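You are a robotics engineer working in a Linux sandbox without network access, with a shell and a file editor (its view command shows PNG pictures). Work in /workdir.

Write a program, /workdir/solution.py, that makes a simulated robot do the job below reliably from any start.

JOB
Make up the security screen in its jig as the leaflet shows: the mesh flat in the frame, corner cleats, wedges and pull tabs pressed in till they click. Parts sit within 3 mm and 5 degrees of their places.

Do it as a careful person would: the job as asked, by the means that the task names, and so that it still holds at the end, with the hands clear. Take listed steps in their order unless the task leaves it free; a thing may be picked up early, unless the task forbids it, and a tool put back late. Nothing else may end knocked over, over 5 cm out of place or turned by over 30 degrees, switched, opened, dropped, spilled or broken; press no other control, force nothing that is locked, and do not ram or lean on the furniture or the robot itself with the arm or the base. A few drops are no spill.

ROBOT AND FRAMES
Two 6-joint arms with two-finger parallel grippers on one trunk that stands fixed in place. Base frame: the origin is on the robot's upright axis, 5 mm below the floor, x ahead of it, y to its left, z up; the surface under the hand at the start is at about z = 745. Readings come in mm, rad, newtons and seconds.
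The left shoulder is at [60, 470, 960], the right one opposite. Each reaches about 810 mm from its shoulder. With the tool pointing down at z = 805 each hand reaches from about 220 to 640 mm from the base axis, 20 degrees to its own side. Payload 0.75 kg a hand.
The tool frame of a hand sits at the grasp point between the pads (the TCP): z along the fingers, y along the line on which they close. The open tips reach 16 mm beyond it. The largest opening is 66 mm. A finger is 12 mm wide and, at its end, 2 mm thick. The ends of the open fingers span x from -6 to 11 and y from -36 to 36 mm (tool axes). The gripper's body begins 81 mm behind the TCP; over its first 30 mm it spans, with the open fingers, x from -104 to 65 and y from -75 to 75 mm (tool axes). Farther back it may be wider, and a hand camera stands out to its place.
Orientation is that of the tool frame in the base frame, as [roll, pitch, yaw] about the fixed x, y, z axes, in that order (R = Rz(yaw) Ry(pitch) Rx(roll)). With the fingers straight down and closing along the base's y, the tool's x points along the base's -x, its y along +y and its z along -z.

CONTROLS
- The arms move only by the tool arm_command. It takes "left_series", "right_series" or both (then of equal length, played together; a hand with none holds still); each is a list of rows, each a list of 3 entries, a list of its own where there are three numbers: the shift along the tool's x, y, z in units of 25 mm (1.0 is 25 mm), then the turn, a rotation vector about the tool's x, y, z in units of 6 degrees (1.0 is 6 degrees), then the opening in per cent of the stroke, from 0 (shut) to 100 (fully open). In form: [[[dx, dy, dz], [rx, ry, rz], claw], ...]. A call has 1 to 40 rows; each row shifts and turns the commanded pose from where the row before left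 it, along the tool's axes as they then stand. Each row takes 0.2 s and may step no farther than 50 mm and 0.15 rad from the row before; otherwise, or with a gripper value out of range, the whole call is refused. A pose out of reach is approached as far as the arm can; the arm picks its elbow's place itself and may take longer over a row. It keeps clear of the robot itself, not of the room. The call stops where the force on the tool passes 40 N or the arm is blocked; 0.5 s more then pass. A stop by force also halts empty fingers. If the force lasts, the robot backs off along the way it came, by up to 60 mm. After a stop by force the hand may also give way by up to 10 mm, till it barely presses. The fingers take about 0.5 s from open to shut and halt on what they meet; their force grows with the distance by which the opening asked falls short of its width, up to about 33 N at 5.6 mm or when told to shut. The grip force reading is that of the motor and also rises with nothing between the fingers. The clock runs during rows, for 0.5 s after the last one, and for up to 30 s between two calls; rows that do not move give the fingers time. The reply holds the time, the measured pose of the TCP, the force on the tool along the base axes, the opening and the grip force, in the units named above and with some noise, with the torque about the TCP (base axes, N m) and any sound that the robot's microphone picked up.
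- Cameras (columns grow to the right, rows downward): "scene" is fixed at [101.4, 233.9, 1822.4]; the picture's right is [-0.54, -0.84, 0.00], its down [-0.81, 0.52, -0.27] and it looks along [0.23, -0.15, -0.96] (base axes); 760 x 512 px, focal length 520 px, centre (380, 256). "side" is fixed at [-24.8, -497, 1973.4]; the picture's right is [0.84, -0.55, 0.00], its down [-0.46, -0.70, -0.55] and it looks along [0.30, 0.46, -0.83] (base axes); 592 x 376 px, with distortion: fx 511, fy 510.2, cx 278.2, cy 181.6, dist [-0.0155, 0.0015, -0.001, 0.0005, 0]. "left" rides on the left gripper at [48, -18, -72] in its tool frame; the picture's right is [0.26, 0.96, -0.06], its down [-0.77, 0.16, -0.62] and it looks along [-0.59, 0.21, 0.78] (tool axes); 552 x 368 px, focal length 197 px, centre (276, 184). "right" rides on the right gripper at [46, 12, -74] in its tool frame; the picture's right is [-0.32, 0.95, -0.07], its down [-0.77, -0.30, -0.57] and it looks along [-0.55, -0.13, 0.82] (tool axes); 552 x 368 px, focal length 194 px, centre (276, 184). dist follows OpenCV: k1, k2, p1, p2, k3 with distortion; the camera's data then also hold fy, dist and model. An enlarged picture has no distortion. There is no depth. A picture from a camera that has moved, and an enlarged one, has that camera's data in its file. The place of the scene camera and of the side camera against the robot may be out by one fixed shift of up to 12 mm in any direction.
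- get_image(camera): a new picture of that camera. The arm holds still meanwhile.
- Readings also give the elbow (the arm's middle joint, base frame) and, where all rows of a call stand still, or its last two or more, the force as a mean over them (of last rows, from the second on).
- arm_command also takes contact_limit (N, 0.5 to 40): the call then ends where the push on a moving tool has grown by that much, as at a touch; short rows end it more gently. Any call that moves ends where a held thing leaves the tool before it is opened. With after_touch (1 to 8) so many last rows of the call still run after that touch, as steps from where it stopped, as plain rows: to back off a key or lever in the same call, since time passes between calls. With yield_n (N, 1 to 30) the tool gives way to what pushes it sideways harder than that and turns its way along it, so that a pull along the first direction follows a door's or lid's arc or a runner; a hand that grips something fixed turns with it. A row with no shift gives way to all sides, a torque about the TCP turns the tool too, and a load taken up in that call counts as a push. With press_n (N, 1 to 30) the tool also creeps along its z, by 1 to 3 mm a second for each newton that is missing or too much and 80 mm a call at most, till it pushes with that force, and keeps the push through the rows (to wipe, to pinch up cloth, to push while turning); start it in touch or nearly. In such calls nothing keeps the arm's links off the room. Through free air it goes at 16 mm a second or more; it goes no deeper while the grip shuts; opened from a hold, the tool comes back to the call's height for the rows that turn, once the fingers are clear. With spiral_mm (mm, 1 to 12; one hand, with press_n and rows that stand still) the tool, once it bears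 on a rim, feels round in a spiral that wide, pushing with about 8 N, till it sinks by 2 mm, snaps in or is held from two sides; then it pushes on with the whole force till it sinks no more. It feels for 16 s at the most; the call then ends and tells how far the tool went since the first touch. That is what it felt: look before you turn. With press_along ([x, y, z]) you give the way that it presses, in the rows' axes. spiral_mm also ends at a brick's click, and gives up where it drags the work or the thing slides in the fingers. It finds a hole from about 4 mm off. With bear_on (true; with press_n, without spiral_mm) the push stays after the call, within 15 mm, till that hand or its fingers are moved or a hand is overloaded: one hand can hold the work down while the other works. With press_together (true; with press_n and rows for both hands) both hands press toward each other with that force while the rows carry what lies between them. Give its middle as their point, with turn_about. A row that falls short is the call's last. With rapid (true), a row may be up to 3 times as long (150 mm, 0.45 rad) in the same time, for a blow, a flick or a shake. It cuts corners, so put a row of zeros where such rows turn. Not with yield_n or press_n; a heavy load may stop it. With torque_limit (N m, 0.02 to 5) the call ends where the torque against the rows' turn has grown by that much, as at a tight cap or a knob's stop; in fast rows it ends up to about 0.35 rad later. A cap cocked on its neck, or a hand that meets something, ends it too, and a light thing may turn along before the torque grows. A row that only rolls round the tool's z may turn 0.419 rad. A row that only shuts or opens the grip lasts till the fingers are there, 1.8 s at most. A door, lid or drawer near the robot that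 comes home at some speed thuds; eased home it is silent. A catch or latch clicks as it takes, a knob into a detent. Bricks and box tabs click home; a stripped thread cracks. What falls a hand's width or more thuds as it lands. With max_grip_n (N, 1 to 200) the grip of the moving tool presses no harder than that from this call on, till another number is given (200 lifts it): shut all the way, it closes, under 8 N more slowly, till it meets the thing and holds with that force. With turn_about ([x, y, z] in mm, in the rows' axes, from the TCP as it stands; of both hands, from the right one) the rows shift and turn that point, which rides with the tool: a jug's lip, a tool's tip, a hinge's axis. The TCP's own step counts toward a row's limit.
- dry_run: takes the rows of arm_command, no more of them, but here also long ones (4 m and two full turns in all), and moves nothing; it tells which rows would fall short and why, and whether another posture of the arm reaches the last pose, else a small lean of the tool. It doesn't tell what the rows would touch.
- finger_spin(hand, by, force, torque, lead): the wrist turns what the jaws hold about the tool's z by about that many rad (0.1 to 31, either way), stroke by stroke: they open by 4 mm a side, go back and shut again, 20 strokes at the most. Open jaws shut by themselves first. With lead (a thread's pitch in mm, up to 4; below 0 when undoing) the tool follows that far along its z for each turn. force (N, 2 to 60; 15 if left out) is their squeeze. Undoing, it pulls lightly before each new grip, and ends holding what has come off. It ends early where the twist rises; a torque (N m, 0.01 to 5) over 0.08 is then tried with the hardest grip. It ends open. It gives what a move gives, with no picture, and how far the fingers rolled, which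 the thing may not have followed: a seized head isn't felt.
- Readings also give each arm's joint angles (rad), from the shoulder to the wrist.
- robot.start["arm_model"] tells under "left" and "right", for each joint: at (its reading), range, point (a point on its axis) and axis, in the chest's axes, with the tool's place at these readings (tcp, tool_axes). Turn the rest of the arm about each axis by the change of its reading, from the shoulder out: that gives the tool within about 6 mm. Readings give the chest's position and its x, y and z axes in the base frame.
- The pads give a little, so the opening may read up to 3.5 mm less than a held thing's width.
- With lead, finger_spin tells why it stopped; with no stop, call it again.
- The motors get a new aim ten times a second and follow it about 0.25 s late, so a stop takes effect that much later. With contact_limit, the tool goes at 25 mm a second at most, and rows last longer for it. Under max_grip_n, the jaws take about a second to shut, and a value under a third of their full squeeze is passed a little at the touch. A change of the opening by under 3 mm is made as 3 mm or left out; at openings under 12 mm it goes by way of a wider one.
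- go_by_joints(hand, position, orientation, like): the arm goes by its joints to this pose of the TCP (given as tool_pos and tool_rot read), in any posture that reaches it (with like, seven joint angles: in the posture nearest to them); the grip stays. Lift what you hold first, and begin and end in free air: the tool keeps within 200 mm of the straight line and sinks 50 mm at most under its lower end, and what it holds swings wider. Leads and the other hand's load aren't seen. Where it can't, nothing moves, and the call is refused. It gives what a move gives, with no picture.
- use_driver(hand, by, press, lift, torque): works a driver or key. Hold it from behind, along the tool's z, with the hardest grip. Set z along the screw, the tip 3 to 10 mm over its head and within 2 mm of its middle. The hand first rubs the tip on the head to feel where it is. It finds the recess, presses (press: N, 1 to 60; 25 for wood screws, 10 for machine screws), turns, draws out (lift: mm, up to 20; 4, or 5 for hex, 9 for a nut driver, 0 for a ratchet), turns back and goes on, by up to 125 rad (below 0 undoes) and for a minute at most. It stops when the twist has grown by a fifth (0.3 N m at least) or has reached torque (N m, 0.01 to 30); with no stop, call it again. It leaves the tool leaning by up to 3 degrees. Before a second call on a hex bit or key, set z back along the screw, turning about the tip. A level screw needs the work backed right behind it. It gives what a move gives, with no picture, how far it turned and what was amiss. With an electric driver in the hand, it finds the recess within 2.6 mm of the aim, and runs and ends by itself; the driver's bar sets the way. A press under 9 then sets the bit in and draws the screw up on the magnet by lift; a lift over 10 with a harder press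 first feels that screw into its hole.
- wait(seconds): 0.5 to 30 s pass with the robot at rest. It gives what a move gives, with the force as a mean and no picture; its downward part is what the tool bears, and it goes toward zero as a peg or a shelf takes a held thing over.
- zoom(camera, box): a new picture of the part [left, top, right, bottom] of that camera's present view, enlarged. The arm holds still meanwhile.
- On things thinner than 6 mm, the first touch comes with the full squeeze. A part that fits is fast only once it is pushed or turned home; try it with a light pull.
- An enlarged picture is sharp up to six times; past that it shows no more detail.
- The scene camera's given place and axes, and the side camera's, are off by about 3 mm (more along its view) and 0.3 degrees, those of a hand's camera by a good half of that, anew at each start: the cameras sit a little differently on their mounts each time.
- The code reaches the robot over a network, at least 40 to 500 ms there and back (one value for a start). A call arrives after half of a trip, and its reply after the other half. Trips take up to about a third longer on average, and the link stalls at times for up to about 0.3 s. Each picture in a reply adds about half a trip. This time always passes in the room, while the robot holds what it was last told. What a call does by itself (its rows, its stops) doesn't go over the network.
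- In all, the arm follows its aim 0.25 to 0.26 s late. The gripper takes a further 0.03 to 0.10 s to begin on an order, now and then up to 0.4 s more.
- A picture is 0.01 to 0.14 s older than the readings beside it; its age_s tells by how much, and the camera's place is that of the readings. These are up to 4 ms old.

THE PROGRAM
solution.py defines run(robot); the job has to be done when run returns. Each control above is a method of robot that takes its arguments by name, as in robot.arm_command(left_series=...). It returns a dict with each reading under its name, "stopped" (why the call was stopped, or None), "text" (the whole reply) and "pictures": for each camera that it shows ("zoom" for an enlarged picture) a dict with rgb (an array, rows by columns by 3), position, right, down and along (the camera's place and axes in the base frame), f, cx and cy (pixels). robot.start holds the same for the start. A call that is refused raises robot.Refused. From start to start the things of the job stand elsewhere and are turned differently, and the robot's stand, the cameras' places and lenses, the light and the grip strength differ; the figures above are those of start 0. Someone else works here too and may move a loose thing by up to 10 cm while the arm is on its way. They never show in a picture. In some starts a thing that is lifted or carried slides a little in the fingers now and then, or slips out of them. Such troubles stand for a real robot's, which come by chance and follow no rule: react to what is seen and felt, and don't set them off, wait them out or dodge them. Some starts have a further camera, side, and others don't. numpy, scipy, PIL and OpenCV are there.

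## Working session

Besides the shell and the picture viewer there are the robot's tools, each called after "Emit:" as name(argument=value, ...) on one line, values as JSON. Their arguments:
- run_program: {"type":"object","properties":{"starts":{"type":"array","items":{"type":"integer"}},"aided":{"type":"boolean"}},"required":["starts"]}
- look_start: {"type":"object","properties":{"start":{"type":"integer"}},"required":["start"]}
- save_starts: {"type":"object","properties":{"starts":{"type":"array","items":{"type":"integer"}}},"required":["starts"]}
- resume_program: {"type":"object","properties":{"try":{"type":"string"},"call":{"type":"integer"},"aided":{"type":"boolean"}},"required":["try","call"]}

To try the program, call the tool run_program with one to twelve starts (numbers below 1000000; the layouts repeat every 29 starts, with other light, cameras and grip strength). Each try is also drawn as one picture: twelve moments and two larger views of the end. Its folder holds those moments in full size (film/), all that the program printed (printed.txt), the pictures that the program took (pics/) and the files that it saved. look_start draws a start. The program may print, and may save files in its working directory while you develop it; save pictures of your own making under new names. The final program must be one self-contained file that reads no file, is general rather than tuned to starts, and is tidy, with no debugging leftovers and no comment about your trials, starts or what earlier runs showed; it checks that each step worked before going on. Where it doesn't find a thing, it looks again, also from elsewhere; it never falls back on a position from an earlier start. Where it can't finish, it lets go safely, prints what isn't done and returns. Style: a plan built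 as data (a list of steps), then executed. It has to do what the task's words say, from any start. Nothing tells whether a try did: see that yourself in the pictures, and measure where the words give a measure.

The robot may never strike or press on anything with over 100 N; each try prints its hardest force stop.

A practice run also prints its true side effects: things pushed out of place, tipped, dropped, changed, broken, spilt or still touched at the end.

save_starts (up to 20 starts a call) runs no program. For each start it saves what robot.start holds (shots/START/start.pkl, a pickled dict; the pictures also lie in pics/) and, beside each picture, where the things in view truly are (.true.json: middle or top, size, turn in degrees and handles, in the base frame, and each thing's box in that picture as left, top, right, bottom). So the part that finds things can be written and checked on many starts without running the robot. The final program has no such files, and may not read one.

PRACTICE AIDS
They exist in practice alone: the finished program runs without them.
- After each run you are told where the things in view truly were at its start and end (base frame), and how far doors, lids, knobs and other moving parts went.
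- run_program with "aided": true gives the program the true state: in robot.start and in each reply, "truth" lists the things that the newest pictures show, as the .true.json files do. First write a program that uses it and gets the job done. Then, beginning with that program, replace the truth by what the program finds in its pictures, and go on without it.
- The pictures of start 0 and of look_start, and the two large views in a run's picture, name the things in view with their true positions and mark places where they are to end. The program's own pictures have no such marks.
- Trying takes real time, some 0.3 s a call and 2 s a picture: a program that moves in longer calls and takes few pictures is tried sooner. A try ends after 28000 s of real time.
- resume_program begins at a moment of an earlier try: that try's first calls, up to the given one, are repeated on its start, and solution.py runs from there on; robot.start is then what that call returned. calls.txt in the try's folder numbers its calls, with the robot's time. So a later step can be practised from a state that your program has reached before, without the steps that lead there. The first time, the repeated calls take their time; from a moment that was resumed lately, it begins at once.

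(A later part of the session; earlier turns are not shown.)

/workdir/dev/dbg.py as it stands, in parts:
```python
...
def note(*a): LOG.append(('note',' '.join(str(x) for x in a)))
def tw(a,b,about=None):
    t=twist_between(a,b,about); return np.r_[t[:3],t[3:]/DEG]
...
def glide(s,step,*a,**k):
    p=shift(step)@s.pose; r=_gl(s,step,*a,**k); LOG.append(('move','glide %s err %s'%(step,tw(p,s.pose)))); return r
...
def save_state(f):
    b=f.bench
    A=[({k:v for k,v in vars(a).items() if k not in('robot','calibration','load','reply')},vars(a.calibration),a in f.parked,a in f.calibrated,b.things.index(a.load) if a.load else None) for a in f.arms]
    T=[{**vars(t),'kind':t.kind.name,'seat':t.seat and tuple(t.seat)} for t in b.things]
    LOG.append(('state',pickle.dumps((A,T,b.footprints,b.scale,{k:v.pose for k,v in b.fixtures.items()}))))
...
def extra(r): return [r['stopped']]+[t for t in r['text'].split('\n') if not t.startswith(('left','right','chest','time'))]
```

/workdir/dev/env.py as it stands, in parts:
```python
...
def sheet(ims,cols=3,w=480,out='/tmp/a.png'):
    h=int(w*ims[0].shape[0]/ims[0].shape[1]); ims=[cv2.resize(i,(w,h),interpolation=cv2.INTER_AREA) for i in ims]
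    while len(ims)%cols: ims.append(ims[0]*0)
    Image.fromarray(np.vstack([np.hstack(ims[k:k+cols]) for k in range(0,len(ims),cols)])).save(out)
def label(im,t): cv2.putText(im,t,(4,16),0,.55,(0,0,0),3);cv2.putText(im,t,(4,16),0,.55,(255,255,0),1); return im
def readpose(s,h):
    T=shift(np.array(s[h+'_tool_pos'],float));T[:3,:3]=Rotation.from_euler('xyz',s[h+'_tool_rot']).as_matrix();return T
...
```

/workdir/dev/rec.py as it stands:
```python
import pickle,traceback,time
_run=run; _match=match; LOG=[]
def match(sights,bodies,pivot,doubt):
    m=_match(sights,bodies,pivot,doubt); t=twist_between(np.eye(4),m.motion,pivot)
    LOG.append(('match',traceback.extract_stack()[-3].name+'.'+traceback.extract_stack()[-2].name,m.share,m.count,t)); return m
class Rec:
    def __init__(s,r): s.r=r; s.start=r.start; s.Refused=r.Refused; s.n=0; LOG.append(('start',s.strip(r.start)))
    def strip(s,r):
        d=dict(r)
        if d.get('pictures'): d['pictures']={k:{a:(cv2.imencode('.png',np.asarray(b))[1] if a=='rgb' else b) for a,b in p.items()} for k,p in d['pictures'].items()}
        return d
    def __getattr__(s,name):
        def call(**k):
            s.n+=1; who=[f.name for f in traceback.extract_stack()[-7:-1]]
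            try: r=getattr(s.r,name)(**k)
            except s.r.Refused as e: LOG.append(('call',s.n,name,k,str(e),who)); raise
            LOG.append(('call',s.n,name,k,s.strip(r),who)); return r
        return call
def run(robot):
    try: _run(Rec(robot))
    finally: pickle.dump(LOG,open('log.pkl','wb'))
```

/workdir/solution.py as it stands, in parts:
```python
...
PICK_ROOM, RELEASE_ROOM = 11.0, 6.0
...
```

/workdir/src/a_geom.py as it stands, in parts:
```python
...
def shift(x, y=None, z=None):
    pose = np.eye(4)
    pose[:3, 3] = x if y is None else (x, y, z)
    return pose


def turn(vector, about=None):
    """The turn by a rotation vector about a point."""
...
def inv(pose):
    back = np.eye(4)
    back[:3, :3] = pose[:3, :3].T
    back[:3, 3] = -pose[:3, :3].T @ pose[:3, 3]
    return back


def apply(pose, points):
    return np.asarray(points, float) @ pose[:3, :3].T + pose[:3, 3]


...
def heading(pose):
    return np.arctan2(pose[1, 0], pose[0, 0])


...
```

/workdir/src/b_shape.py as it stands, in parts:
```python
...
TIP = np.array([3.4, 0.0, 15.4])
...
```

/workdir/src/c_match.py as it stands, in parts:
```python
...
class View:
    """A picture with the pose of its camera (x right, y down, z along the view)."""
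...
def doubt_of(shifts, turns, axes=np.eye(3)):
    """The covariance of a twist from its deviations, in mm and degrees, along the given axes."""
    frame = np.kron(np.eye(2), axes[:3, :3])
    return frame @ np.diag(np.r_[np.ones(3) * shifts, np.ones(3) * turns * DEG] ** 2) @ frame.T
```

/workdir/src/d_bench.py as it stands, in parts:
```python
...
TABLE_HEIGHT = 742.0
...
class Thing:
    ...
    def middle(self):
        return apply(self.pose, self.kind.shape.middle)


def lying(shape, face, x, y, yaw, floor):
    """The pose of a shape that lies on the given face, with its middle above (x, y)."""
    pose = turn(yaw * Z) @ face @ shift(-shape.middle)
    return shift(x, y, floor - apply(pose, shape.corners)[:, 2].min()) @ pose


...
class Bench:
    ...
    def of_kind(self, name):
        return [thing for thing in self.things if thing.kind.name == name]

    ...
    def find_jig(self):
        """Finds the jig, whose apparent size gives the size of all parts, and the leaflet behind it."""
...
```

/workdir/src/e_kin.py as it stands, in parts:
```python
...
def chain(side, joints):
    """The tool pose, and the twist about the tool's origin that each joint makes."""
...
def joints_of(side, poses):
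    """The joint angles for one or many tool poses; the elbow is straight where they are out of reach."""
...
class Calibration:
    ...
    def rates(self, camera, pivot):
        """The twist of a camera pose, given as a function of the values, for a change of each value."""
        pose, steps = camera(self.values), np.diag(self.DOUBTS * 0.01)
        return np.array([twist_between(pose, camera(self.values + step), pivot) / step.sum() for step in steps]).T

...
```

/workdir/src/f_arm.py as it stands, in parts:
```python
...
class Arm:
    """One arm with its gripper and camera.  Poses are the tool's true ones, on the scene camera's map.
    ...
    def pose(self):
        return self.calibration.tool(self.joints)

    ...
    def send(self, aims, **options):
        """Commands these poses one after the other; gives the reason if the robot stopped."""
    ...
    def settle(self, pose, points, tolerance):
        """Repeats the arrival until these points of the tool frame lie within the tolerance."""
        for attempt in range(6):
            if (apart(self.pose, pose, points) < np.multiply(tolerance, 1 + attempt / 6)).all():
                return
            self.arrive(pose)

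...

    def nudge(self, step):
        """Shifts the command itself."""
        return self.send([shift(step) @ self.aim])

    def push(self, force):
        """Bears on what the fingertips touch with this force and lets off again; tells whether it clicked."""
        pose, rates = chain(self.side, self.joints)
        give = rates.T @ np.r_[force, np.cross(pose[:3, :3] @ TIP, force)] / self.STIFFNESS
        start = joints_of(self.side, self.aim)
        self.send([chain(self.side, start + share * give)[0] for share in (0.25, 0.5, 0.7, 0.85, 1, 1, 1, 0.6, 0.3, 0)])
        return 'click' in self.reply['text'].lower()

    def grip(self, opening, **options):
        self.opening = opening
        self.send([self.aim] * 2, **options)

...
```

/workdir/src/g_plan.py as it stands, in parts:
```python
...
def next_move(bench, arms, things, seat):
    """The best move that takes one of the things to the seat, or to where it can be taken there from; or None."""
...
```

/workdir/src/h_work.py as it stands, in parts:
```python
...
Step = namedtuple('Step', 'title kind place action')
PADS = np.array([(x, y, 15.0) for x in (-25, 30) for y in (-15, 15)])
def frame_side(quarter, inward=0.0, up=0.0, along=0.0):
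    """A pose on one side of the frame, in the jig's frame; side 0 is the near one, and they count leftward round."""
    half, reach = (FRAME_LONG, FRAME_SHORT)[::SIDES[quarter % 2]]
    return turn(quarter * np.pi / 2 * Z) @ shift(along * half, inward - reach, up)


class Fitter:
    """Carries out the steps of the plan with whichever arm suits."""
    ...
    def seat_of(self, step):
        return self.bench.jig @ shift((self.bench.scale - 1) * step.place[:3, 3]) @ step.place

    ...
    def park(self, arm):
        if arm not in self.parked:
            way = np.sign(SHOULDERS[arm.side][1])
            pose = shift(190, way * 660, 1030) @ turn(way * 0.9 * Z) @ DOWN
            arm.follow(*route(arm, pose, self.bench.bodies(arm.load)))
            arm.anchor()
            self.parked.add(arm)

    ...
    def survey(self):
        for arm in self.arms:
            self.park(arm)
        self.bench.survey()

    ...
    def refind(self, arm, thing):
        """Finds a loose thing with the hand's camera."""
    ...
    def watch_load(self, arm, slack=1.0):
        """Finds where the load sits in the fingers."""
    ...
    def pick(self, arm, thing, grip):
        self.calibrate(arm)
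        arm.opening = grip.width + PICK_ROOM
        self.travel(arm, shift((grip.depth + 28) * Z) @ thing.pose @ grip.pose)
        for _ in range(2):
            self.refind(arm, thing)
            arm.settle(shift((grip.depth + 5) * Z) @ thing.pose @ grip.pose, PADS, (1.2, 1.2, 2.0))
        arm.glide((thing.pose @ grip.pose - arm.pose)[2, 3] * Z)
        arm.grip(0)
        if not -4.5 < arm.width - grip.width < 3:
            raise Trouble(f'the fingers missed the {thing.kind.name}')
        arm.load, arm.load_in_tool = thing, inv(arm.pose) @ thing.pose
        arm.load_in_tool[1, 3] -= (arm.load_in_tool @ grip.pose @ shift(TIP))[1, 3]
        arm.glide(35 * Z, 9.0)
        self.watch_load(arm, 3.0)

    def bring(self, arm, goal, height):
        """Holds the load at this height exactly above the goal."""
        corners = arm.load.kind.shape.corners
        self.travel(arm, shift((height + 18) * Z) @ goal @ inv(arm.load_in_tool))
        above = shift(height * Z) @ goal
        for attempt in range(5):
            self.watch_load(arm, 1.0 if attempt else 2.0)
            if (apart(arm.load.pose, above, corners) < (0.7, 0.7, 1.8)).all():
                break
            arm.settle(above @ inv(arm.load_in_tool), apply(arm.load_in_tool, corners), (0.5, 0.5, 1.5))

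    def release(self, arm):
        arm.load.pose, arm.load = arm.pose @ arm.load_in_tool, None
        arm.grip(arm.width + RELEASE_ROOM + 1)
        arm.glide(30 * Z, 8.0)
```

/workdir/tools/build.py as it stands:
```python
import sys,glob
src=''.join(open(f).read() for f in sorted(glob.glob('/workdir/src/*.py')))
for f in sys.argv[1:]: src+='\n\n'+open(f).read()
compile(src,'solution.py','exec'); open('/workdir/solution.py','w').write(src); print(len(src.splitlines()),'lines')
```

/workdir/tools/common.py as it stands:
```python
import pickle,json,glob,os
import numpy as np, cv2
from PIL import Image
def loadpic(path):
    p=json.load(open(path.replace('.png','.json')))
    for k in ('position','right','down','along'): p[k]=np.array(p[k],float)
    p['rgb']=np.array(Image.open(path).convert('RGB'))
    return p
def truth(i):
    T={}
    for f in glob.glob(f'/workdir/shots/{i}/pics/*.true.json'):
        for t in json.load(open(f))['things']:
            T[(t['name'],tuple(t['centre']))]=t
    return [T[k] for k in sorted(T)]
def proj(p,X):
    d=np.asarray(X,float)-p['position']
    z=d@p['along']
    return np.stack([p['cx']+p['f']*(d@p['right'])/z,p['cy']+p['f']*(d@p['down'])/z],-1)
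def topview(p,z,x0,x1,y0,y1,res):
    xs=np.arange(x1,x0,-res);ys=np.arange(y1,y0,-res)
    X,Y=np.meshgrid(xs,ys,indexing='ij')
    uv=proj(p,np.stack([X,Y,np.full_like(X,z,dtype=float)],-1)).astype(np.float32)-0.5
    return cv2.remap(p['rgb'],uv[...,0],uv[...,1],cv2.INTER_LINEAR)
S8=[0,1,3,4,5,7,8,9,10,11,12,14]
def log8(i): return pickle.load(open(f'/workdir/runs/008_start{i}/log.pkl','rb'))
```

```bash
cd /workdir && python3 - <<'E'
p='src/h_work.py'; s=open(p).read()
s=s.replace("arm.opening = grip.width + PICK_ROOM","arm.opening = grip.opening")
s=s.replace("        arm.glide((thing.pose @ grip.pose - arm.pose)[2, 3] * Z)\n","        arm.sink((thing.pose @ grip.pose)[2, 3])\n")
s+='''    def set_down(self, arm, goal):
        thing = arm.load
        self.bring(arm, goal, 6.0, 3.0)
        arm.sink(arm.pose[2, 3] + TABLE_HEIGHT - apply(thing.pose, thing.kind.shape.corners)[:, 2].min() - 0.8)
        self.release(arm)
        face = min(thing.kind.faces, key=lambda face: np.linalg.norm((face - goal)[2, :3]))
        thing.pose = lying(thing.kind.shape, face, *thing.middle[:2], heading(thing.pose), TABLE_HEIGHT)
        thing.doubt = doubt_of((2.5, 2.5, 0.7), (2, 1, 3), turn(heading(thing.pose) * Z))

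    def insert(self, arm, step, goal):
        thing = arm.load
        goal = goal @ shift(0, -1.2 * (step.kind == 'short bar'), 0)
        self.bring(arm, goal, 19.0 if step.kind == 'short bar' else 13.0)
        arm.sink(arm.pose[2, 3] + (goal - thing.pose)[2, 3])
        self.watch_load(arm, 2.0)
        self.release(arm)

    def fit(self, step):
        seat = self.seat_of(step)
        while True:
            loose = [thing for thing in self.bench.of_kind(step.kind) if not thing.seat]
            move = next_move(self.bench, self.arms, loose, seat)
            try:
                self.pick(move.arm, move.thing, move.grip)
            except Trouble as trouble:
                print(trouble)
                self.bench.things.remove(move.thing)
                self.survey()
                continue
            if move.final:
                self.insert(move.arm, step, move.goal)
                return move
            self.set_down(move.arm, move.goal)


'''
s=s.replace('''    def bring(self, arm, goal, height):''','''    def bring(self, arm, goal, height, slack=1.0):''').replace("< (0.7, 0.7, 1.8)).all()","< slack * np.array([0.7, 0.7, 1.8])).all()").replace("corners), (0.5, 0.5, 1.5))","corners), slack * np.array([0.5, 0.5, 1.5]))")
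s=s.replace("        arm.glide(30 * Z, 8.0)\n\n\n","        arm.glide(30 * Z, 8.0)\n\n")
open(p,'w').write(s)
p='src/f_arm.py'; s=open(p).read()
i=s.index('    def nudge'); j=s.index('    def push')
s=s[:i]+'''    def sink(self, height):
        """Lowers the tool to this height, or till it bears lightly on something."""
        stop = self.glide((height - self.pose[2, 3]) * Z)
        for _ in range(2):
            if not stop and self.pose[2, 3] > height + 1.0:
                stop = self.send([shift(max(height - self.pose[2, 3], -2.5) * Z) @ self.aim])

'''+s[j:]
open(p,'w').write(s)
E
cat > dev/x2.py <<'E'
def run(robot):
    f=Fitter(robot); b=f.bench
    for a in f.arms: f.park(a)
    b.find_jig(); f.survey()
    steps=[Step('','long bar',frame_side(k),0) for k in(2,0)]+[Step('','short bar',frame_side(k),0) for k in(1,3)]+[Step('','cleat',frame_side(k,0,6.2,-1),0) for k in (0,3,1,2)]
    for n,st in enumerate(steps):
        seat=f.seat_of(st); note('STEP',st.kind); mv=f.fit(st); arm=mv.arm; th=mv.thing; t=tw(seat,th.pose)
        th.doubt=doubt_of(1.5,1.5); f.refind(arm,th); print(st.kind,t,tw(seat,th.pose)); th.seat=st
        th.pose=mv.goal; save_state(f)
        if st.kind=='cleat':
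            spot=apply(seat,[(10,10,15.6),(25,8,15.6),(10,10,15.6),(10,10,15.6)][n-4]); P=arm.pose.copy(); P[:3,3]+=spot-apply(P,TIP)
            arm.grip(0); arm.settle(shift(8*Z)@P,PADS,(1.,1.,2)); arm.glide((P-arm.pose)[2,3]*Z-Z); note(' touch',tw(P,arm.pose)[:3])
            start=joints_of(arm.side,arm.aim); pose,rates=chain(arm.side,arm.joints)
            for F in (3,6,10,14,18,22,26,30):
                arm.send([chain(arm.side,start+rates.T@np.r_[-F*Z,np.cross(pose[:3,:3]@TIP,-F*Z)]/Arm.STIFFNESS)[0]]*2)
                note(' ',F,tw(P,arm.pose,spot)[:3],arm.reply[arm.side+'_force'])
                if arm.reply['stopped'] or 'click' in arm.reply['text']: break
            print(F,extra(arm.reply))
            arm.glide(35*Z,8.); f.refind(arm,th); print(' after',tw(seat,th.pose)); th.pose=mv.goal; save_state(f)
E
python3 tools/build.py dev/dbg.py dev/x2.py dev/rec.py
```

```text
1473 lines
```

Emit:
run_program(starts=[0,1], aided=true)

```text
start 0: the program did not end by itself; ended at 8607 s after 4399 calls; force stops 793, the hardest at 112 N; side effects: none; picture: runs/014_start0/film.png
truly, at the start (base frame, mm): long frame bar middle [675.0, 393.0, 752.0], turned 54.0 degrees; short frame bar middle [364.0, 419.0, 752.0], turned -74.0 degrees; long frame bar middle [510.0, 473.0, 752.0], turned -66.0 degrees; short frame bar middle [299.0, 354.0, 752.0], turned -75.0 degrees; steel mesh sheet middle [523.0, -199.0, 772.0], turned -80.0 degrees; corner cleat middle [291.0, 573.0, 753.0], turned 123.0 degrees; long mesh wedge middle [398.0, -228.0, 761.0], turned -85.0 degrees; corner cleat middle [224.0, 391.0, 753.0], turned 1.0 degrees; short mesh wedge middle [314.0, -235.0, 761.0], turned 95.0 degrees; pull tab middle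 [292.0, -8.0, 752.0], turned -11.0 degrees; corner cleat middle [287.0, 169.0, 753.0], turned 87.0 degrees; long mesh wedge middle [356.0, -231.0, 761.0], turned -85.0 degrees; corner cleat middle [252.0, 77.0, 753.0], turned 25.0 degrees; short mesh wedge middle [473.0, -66.0, 752.0], turned 3.0 degrees; pull tab middle [294.0, -72.0, 752.0], turned -77.0 degrees; wedge board middle [335.0, -233.0, 753.0], turned -85.0 degrees
truly, at the end (base frame, mm): long frame bar middle [383.0, 97.0, 764.0], turned -85.0 degrees; short frame bar middle [465.0, 1.0, 764.0], turned 5.0 degrees; long frame bar middle [527.0, 110.0, 764.0], turned 95.0 degrees; short frame bar middle [445.0, 205.0, 764.0], turned -175.0 degrees; steel mesh sheet middle [523.0, -199.0, 772.0], turned -80.0 degrees; corner cleat middle [398.0, 2.0, 771.0], turned -85.0 degrees; long mesh wedge middle [398.0, -228.0, 761.0], turned -85.0 degrees; corner cleat middle [224.0, 391.0, 753.0], turned 1.0 degrees; short mesh wedge middle [314.0, -235.0, 761.0], turned 95.0 degrees; pull tab middle [292.0, -8.0, 752.0], turned -11.0 degrees; corner cleat middle [380.0, 193.0, 771.0], turned -175.0 degrees; long mesh wedge middle [356.0, -231.0, 761.0], turned -85.0 degrees; corner cleat middle [512.0, 206.0, 771.0], turned 95.0 degrees; short mesh wedge middle [473.0, -66.0, 752.0], turned 3.0 degrees; pull tab middle [294.0, -72.0, 752.0], turned -77.0 degrees; pull handle box middle [375.0, -853.0, 758.0], turned -87.0 degrees
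the readings are from after the stop); the commanded pose is now the measured one
the left arm was stopped: stopped in row 8 (left hand): the force on the tool passed its limit at 51 N (the readings are from after the stop); the commanded pose is now the measured one
the left arm was stopped: stopped in row 8 (left hand): the force on the tool passed its limit at 55 N (the readings are from after the stop); the commanded pose is now the measured one
the left arm was stopped: stopped in row 8 (left hand): the force on the tool passed its limit at 54 N (the readings are from after the stop); the commanded pose is now the measured one
the left arm was stopped: stopped in row 8 (left hand): the force on the tool passed its limit at 59 N (the readings are from after the stop); the commanded pose is now the measured one
the left arm was stopped: stopped in row 8 (left hand): the force on the tool passed its limit at 62 N (the readings are from after the stop); the commanded pose is now the measured one
the left arm was stopped: stopped in row 8 (left hand): the force on the tool passed its limit at 62 N (the readings are from after the stop); the commanded pose is now the measured one
the left arm was stopped: stopped in row 8 (left hand): the force on the tool passed its limit at 60 N (the readings are from after the stop); the commanded pose is now the measured one
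the left arm was stopped: stopped in row 8 (left hand): the force on the tool passed its limit at 80 N (the readings are from after the stop); the commanded pose is now the measured one
the left arm was stopped: stopped in row 8 (left hand): the force on the tool passed its limit at 75 N (the readings are from after the stop); the commanded pose is now the measured one
the left arm was stopped: stopped in row 8 (left hand): the force on the tool passed its limit at 60 N (the readings are from after the stop); the commanded pose is now the measured one
the left arm was stopped: stopped in row 8 (left hand): the force on the tool passed its limit at 88 N (the readings are from after the stop); the commanded pose is now the measured one
the left arm was stopped: stopped in row 8 (left hand): the force on the tool passed its limit at 54 N (the readings are from after the stop); the commanded pose is now the measured one
the left arm was stopped: stopped in row 8 (left hand): the force on the tool passed its limit at 77 N (the readings are from after the stop); the commanded pose is now the measured one

start 1: the program crashed; ended at 550 s after 294 calls; force stops 1, the hardest at 43 N; side effects: none; picture: runs/014_start1/film.png
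truly, at the start (base frame, mm): long frame bar middle [493.0, 303.0, 748.0], turned -98.0 degrees; short frame bar middle [563.0, 285.0, 748.0], turned 74.0 degrees; long frame bar middle [668.0, 284.0, 748.0], turned -92.0 degrees; short frame bar middle [376.0, 269.0, 748.0], turned -73.0 degrees; steel mesh sheet middle [599.0, -198.0, 770.0], turned -120.0 degrees; corner cleat middle [348.0, 444.0, 748.0], turned 139.0 degrees; long mesh wedge middle [466.0, -270.0, 757.0], turned -75.0 degrees; corner cleat middle [380.0, 41.0, 748.0], turned 116.0 degrees; short mesh wedge middle [390.0, -291.0, 757.0], turned 105.0 degrees; pull tab middle [313.0, 42.0, 747.0], turned -80.0 degrees; corner cleat middle [323.0, 258.0, 748.0], turned -85.0 degrees; long mesh wedge middle [428.0, -281.0, 757.0], turned -75.0 degrees; corner cleat middle [325.0, 177.0, 748.0], turned -179.0 degrees; short mesh wedge middle [353.0, -105.0, 748.0], turned 37.0 degrees; pull tab middle [377.0, 108.0, 747.0], turned 97.0 degrees; wedge board middle [409.0, -286.0, 748.0], turned -75.0 degrees
truly, at the end (base frame, mm): long frame bar middle [605.0, 1.0, 763.0], turned 95.0 degrees; short frame bar middle [517.0, 105.0, 759.0], turned -175.0 degrees; long frame bar middle [458.0, 3.0, 759.0], turned -85.0 degrees; short frame bar middle [537.0, -87.0, 768.0], turned 6.0 degrees; steel mesh sheet middle [599.0, -198.0, 770.0], turned -120.0 degrees; corner cleat middle [348.0, 444.0, 748.0], turned 139.0 degrees; long mesh wedge middle [466.0, -270.0, 757.0], turned -75.0 degrees; corner cleat middle [380.0, 41.0, 748.0], turned 116.0 degrees; short mesh wedge middle [390.0, -291.0, 757.0], turned 105.0 degrees; pull tab middle [313.0, 42.0, 747.0], turned -80.0 degrees; corner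 cleat middle [455.0, 94.0, 766.0], turned -175.0 degrees; long mesh wedge middle [428.0, -281.0, 757.0], turned -75.0 degrees; corner cleat middle [585.0, 108.0, 775.0], turned 95.0 degrees; short mesh wedge middle [353.0, -105.0, 748.0], turned 37.0 degrees; pull tab middle [377.0, 108.0, 747.0], turned 97.0 degrees; leaflet middle [855.0, 45.0, 877.0], turned -84.0 degrees
long bar [13.5 -9.6 33.4 -2.6 -4.4 -0.1] [14.3 -9.6 37.6 -1.2 -8.5 -0.3]
long bar [ 0.3 -0.1  0.8  0.2 -0.   0.1] [ 0.4 -0.6  0.6  0.2 -0.6 -0. ]
the short bar is not where it was
short bar [ 3.4  1.1  9.1  0.2 -5.9  0.7] [ 3.6  0.9 10.2 -4.3 -7.2  0.4]
short bar [-0.7  0.7  0.6  0.3 -0.2  0.1] [ 0.1  0.1  1.   0.4 -0.6  0.1]
cleat [-0.5  0.3  0.4 -0.2 -0.4  0.1] [-0.5  0.2  0.1  0.4 -0.5  0.6]
30 [None]
 after [-0.4  0.3 -0.7 -0.7 -0.   0.1]
cleat [ 3.  -1.8  9.3 -2.2 -0.3 -0.7] [ 5.6  3.3  5.9 -2.9  0.3  0.5]
30 ['stopped in row 2 (left hand): the force on the tool passed its limit at 43 N (the readings are from after the stop); the commanded pose is now the measured one', 'stops so far: 1, the hardest at 43 N', 'stopped in row 2 (left hand): the force on the tool passed its limit at 43 N (the readings are from after the stop); the commanded pose is now the measured one']
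Traceback (most recent call last):
  File "solution.py", line 1472, in run
    try: _run(Rec(robot))
         ~~~~^^^^^^^^^^^^
  File "solution.py", line 1450, in run
    arm.glide(35*Z,8.); f.refind(arm,th); print(' after',tw(seat,th.pose)); th.pose=mv.goal; save_state(f)
                        ~~~~~~~~^^^^^^^^
  File "solution.py", line 1311, in refind
    raise Trouble(f'the {thing.kind.name} is not where it was')
<run_path>.Trouble: the cleat is not where it was
```

```bash
cd /workdir && ls -la runs/014_start0 runs/014_start1 | head -30; du -sh runs/014*; head -24 runs/014_start0/printed.txt | cut -c1-200; ls runs/014_start0/film
```

```text
runs/014_start0:
total 1524
drwxr-xr-x  4 agent agent    4096 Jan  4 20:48 .
drwxr-xr-x 29 agent agent    4096 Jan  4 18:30 ..
-rw-r--r--  1 agent agent  105975 Jan  1  1970 calls.txt
drwxr-xr-x  2 agent agent    4096 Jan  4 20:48 film
-rw-r--r--  1 agent agent 1076463 Jan  1  1970 film.png
drwxr-xr-x  2 agent agent  126976 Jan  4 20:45 pics
-rw-r--r--  1 agent agent  148517 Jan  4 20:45 printed.txt
-rw-r--r--  1 agent agent   75381 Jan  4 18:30 solution.py

runs/014_start1:
total 35484
drwxr-xr-x  4 agent agent     4096 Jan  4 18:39 .
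drwxr-xr-x 29 agent agent     4096 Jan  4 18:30 ..
-rw-r--r--  1 agent agent     6612 Jan  1  1970 calls.txt
drwxr-xr-x  2 agent agent     4096 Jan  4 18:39 film
-rw-r--r--  1 agent agent  1402938 Jan  1  1970 film.png
-rw-r--r--  1 agent agent 34814883 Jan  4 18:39 log.pkl
drwxr-xr-x  2 agent agent    12288 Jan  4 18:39 pics
-rw-r--r--  1 agent agent     1576 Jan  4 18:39 printed.txt
-rw-r--r--  1 agent agent    75381 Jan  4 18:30 solution.py
829M	runs/014_start0
71M	runs/014_start1
long bar [-0.1 -0.1  0.7  0.2  0.4 -0.1] [ 0.1  0.1  0.3 -0.1  0.4 -0. ]
long bar [-0.  -0.1  0.5 -0.1  0.2  0. ] [ 0.5 -0.6  0.4 -0.2  0.1  0.1]
short bar [ 1.  -0.1  1.5 -0.  -1.1  0.1] [ 0.6  0.4  0.6  0.3 -0.8  0.2]
short bar [ 0.6  0.6  0.6 -0.2 -0.2  0.1] [ 0.9  0.6  0.7 -0.2 -0.9  0.2]
cleat [ 0.3  0.5  1.5 -0.3 -0.2 -0.3] [ 0.3 -0.1  1.   0.1  0.6 -0.3]
30 [None]
 after [-0.6  1.   0.1  0.  -0.2 -0.4]
the cleat is not where it was
cleat [ 0.8  0.   1.9 -1.  -0.2  0.1] [-0.4  0.3  3.1  2.1 -0.3  0. ]
30 [None]
 after [-0.3  1.2  0.4  0.2  0.   0.4]
cleat [ 0.4 -0.3  3.3 -1.5 -1.3  0. ] [ 0.6 -0.4  2.8 -1.5 -1.4  0.2]
30 [None]
 after [ 0.   0.  -0.3  0.1 -0.3  0.1]
the fingers missed the cleat
the fingers missed the cleat
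the fingers missed the cleat
the fingers missed the cleat
the fingers missed the cleat
the fingers missed the cleat
the fingers missed the cleat
the fingers missed the cleat
the fingers missed the cleat
the cleat is not where it was
00_0s.png
01_7786s.png
02_8062s.png
03_8180s.png
04_8278s.png
05_8335s.png
06_8412s.png
07_8470s.png
08_8508s.png
09_8537s.png
10_8578s.png
11_8607s.png
```

View /workdir/runs/014_start0/film.png

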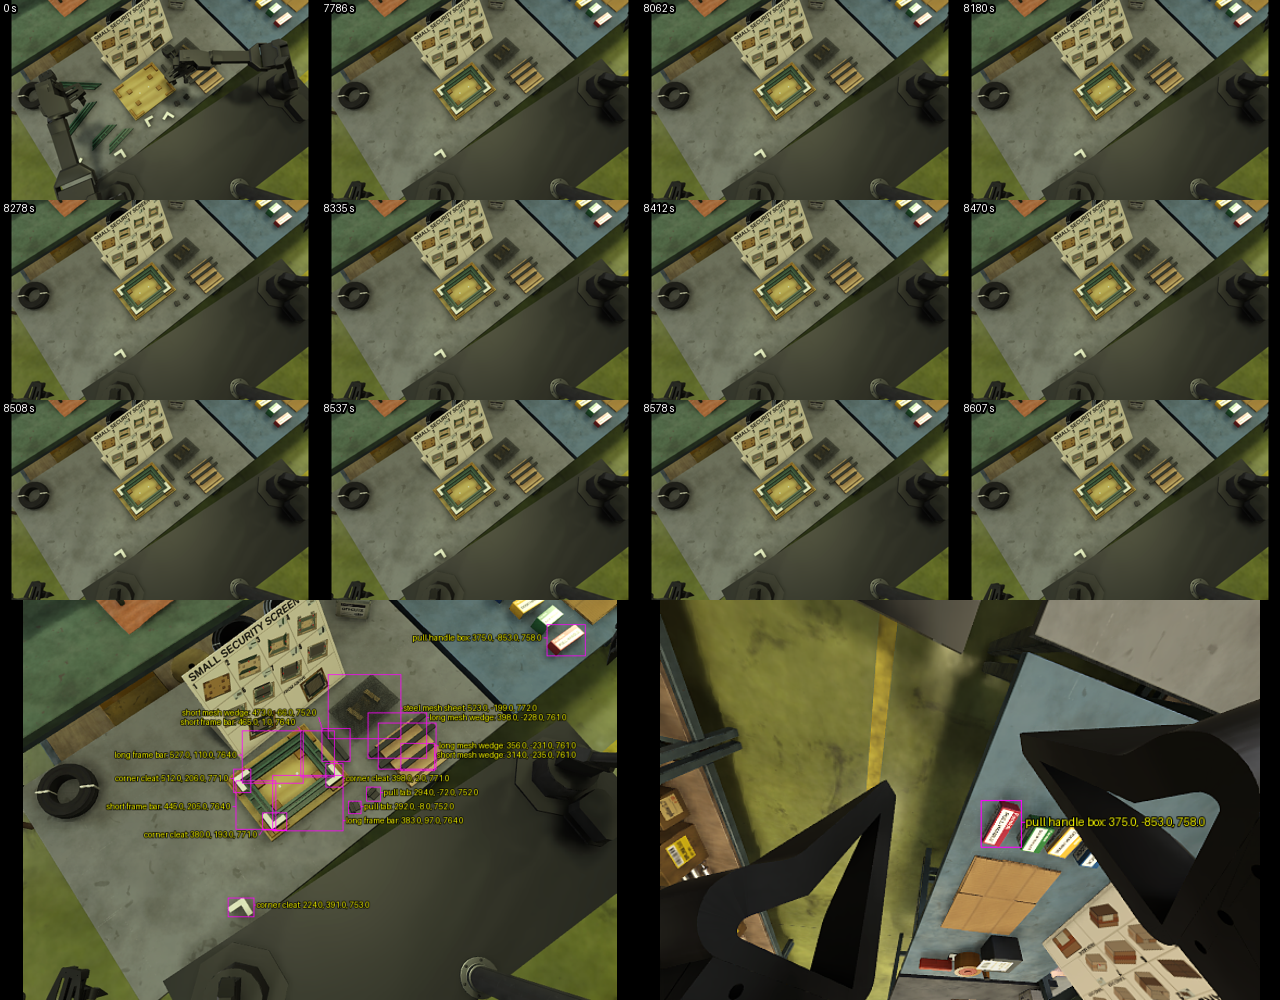

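```bash
cd /workdir && cut -c1-62 runs/014_start0/printed.txt | tail -n +15 | uniq -c | head -12; python3 - <<'E'
exec(open('/workdir/dev/env.py').read())
np.set_printoptions(precision=2)
s0=pickle.load(open('shots/0/start.pkl','rb')); mount=inv(readpose(s0,'left'))@View(s0['pictures']['left']).told
F=sorted(glob.glob('runs/014_start0/pics/*_left.png'),key=lambda f:int(os.path.basename(f).split('_')[0]))
print(len(F),os.path.basename(F[-1]))
for f in F[-26:]:
    T=View(loadpic(f)).told@inv(mount); print(os.path.basename(f)[:4],T[:3,3].round(),joints_of('left',T))
sheet([label(np.ascontiguousarray(loadpic(F[k])['rgb']),os.path.basename(F[k])) for k in(-20,-19,-18,-9,-2,-1)],3,400)
E
```

```text
      9 the fingers missed the cleat
      2 the cleat is not where it was
      1 the left arm was stopped: stopped in row 13 (left hand): the f
      1 the left arm was stopped: stopped in row 10 (left hand): the f
    791 the left arm was stopped: stopped in row 8 (left hand): the fo
79 474_left.png
223_ [304. 591. 804.] [ 0.49  0.11  2.43 -0.07  0.54 -1.61]
226_ [376.  -5. 812.] [-0.97  0.95  0.87 -0.04  1.32  0.55]
230_ [378. -10. 799.] [-0.97  1.    0.82 -0.04  1.32  0.53]
234_ [378. -10. 789.] [-0.97  1.01  0.83 -0.04  1.3   0.54]
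237_ [377.  -9. 812.] [-0.98  0.99  0.8  -0.03  1.36  0.54]
251_ [379. -23. 825.] [-0.99  1.06  0.62 -0.02  1.47  0.53]
254_ [249. 418. 811.] [ 0.21 -0.03  2.74 -0.86  0.64 -0.62]
261_ [248. 422. 806.] [ 0.22 -0.01  2.73 -0.85  0.62 -0.63]
277_ [248. 419. 837.] [ 0.23 -0.17  2.74 -0.77  0.73 -0.77]
285_ [244. 423. 827.] [ 0.23 -0.13  2.75 -0.76  0.69 -0.78]
301_ [253. 421. 850.] [ 0.24 -0.24  2.74 -0.75  0.75 -0.85]
309_ [241. 427. 831.] [ 0.22 -0.18  2.75 -0.69  0.7  -0.88]
325_ [271. 428. 866.] [ 0.28 -0.31  2.73 -0.83  0.74 -0.84]
333_ [245. 433. 834.] [ 0.23 -0.2   2.75 -0.67  0.68 -0.93]
348_ [286. 439. 870.] [ 0.29 -0.31  2.73 -0.86  0.67 -0.83]
356_ [248. 441. 835.] [ 0.23 -0.23  2.76 -0.64  0.65 -0.98]
372_ [295. 449. 871.] [ 0.29 -0.33  2.73 -0.87  0.61 -0.85]
380_ [257. 437. 841.] [ 0.21 -0.25  2.75 -0.68  0.63 -0.98]
395_ [297. 441. 876.] [ 0.29 -0.33  2.74 -0.96  0.62 -0.81]
402_ [265. 430. 844.] [ 0.22 -0.24  2.75 -0.8   0.63 -0.86]
419_ [282. 425. 860.] [ 0.25 -0.27  2.75 -0.93  0.66 -0.73]
426_ [253. 416. 834.] [ 0.2  -0.17  2.76 -0.84  0.67 -0.75]
443_ [234. 398. 880.] [ 0.32 -0.47  2.86 -0.92  0.87 -0.77]
450_ [254. 418. 856.] [ 0.26 -0.3   2.78 -0.85  0.73 -0.7 ]
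467_ [290. 698. 939.] [ 1.28  0.79  2.46 -1.88  2.19  1.27]
474_ [402. 573. 845.] [ 0.83  0.74  2.47 -2.    1.62  1.19]
```

View /tmp/a.png

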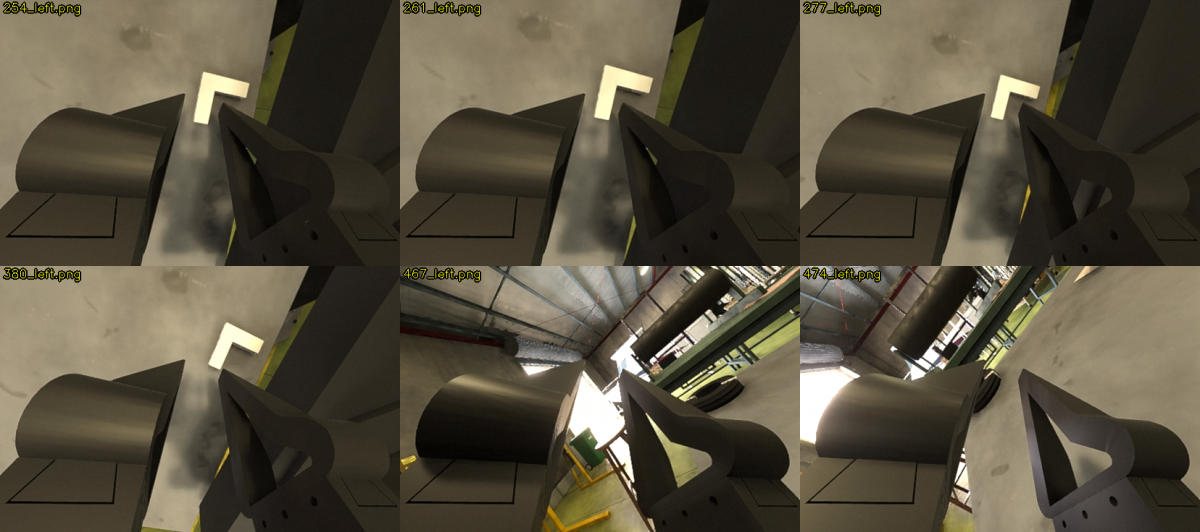

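```bash
cd /workdir && python3 tools/show.py 014_start1 34 75 nmv | cut -c1-120 | sed 's/  */ /g'
```

```text
34 look.learn 0.70/267 [-0.1 -0.2 -0.5 0.3 -0.1 -0. ]
34 learn_fingers.learn 0.81/150 [-0.2 0. 0.1 -0.1 -0.1 -0. ]
35 arrive [-0.6 0.3 -0.1 -0.2 0.1 0. ] lag [ 4 -7 -2 5 -1 -8]
36 refind.learn 0.69/229 [ 0.1 1.1 0.5 -0.2 -0.9 0.1]
37 arrive [ 1.2 -0.2 -0.4 -0.3 -0.2 0.1] lag [ 3 -9 2 5 2 -7]
38 refind.learn 0.71/259 [-0. 0.3 -0.2 0.1 -0.1 -0. ]
39 arrive [ 0.7 -0.4 0.2 0. -0.2 0.1] lag [ 4 -10 4 4 0 -5]
40 glide [ -0. -0. -16.6] err [ 0.5 -0.1 1. 0. 0.2 -0.1]
42 glide [ 0. 0. 35.] err [-2.3 1.2 -4.1 0.2 0.5 -0.3]
43 pick.watch_load 0.83/326 [ 0.9 -0.4 1.2 0.7 5.5 0.3]
45 arrive [-1.2 0.1 2. 0.4 -0.2 -0.2] lag [ 7 -14 -6 -14 -1 9]
46 look.learn 0.68/196 [-1.3 0.9 -0.6 0.3 -0. 0.1]
46 bring.watch_load 0.75/297 [ 0. 0.1 0. 0.1 0. -0. ]
47 arrive [ 3.3 -2.2 18.5 -0.9 -1.4 -0.3] lag [ 5 -5 -15 -7 5 0]
48 arrive [ 2.4 -2.8 14.1 -0.5 -0.8 -0.1] lag [ 7 -21 7 -11 -10 9]
49 arrive [ 1.4 -2.3 15.1 -0.7 -0.6 -0.1] lag [ 7 -20 0 -7 -14 8]
50 arrive [ 6.1 -2.3 20.7 -1. -1.8 0.1] lag [ 5 -17 6 -10 -9 8]
51 arrive [ 3.2 -2.9 18.5 -1. -1.4 0.2] lag [ 7 -9 -12 -7 1 9]
52 arrive [ 4.1 -3. 20.1 -0.8 -1.6 -0.1] lag [ 8 -8 -7 -10 -1 6]
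53 look.learn 0.69/208 [-0.1 -0.2 0.1 0.1 -0. 0. ]
53 bring.watch_load 0.78/309 [ 0. -0. 0. 0.1 0. -0. ]
54 arrive [ 3.4 -2.9 16.3 -0.9 -1.1 -0. ] lag [ 7 -11 -3 -6 -3 6]
55 arrive [ 4.4 -0.6 16.3 -0.7 -1. -0.1] lag [ 4 -16 7 -6 -13 5]
56 arrive [ 3. -1.9 13.4 -0.6 -1.1 -0.1] lag [ 5 -17 1 -8 -7 4]
57 arrive [ 4. -2.1 15. -0.8 -1.3 -0.1] lag [ 5 -18 2 -7 -5 1]
58 arrive [ 2.5 -2.5 14. -0.7 -1. 0.1] lag [ 6 -19 0 -7 -4 5]
59 arrive [ 0.9 -1.1 14.2 -0.4 -0.8 -0.1] lag [ 6 -12 -16 -8 -4 2]
60 look.learn 0.69/197 [-0.2 -0.1 -0.1 0.1 0. 0.1]
60 bring.watch_load 0.74/289 [-0. -0. 0. 0.1 -0.1 -0. ]
61 arrive [ 4.2 -2.7 20.4 -1. -1.7 0.1] lag [ 7 -3 -22 -8 6 2]
62 arrive [ 2.8 0.4 15.5 -0.9 -1.1 0.1] lag [ 3 7 -51 0 18 -8]
63 arrive [ 1.3 -2.9 12.5 -0.4 -0.5 0. ] lag [ 7 -12 -9 -7 -5 7]
64 arrive [ 3.8 -2.8 16.8 -0.7 -1.3 0.2] lag [ 7 -7 -15 -8 4 8]
65 arrive [ 4.7 -2.3 18.3 -1. -1.1 -0.2] lag [ 4 -16 7 -4 -12 5]
66 arrive [ 3.8 -3.5 19.4 -0.7 -1.6 0.1] lag [ 8 -8 -6 -12 -4 11]
67 look.learn 0.69/203 [-0.2 -0.4 -0.1 0.1 -0. -0. ]
67 bring.watch_load 0.78/304 [ 0. 0. -0. 0.1 -0.1 -0. ]
68 arrive [ 5. -1.3 17.4 -1. -1.1 0.1] lag [ 3 -15 4 -6 -11 7]
69 arrive [ 4.1 -1.4 16.4 -1. -1.3 -0.1] lag [ 2 -10 -8 -2 -3 -1]
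70 arrive [ 3.1 -2.5 15. -0.5 -1.4 0. ] lag [ 6 -11 -11 -9 2 4]
71 arrive [ 3.5 -2.7 16.1 -0.9 -1.3 -0. ] lag [ 5 -11 -12 -5 4 1]
72 arrive [ 3.5 -3. 17.8 -0.9 -1.3 -0.1] lag [ 5 -9 -12 -3 3 0]
73 arrive [ 3.7 -2.5 17.1 -0.8 -1.1 -0.1] lag [ 4 -15 0 -3 -5 1]
74 look.learn 0.68/207 [-0.1 -0.1 0.1 0.1 -0. 0. ]
74 bring.watch_load 0.76/298 [-0. -0. -0. 0. -0.1 0. ]
75 arrive [ 4.5 -1.5 18.6 -0.7 -1.4 0.1] lag [ 4 -11 -7 -6 -1 3]
```

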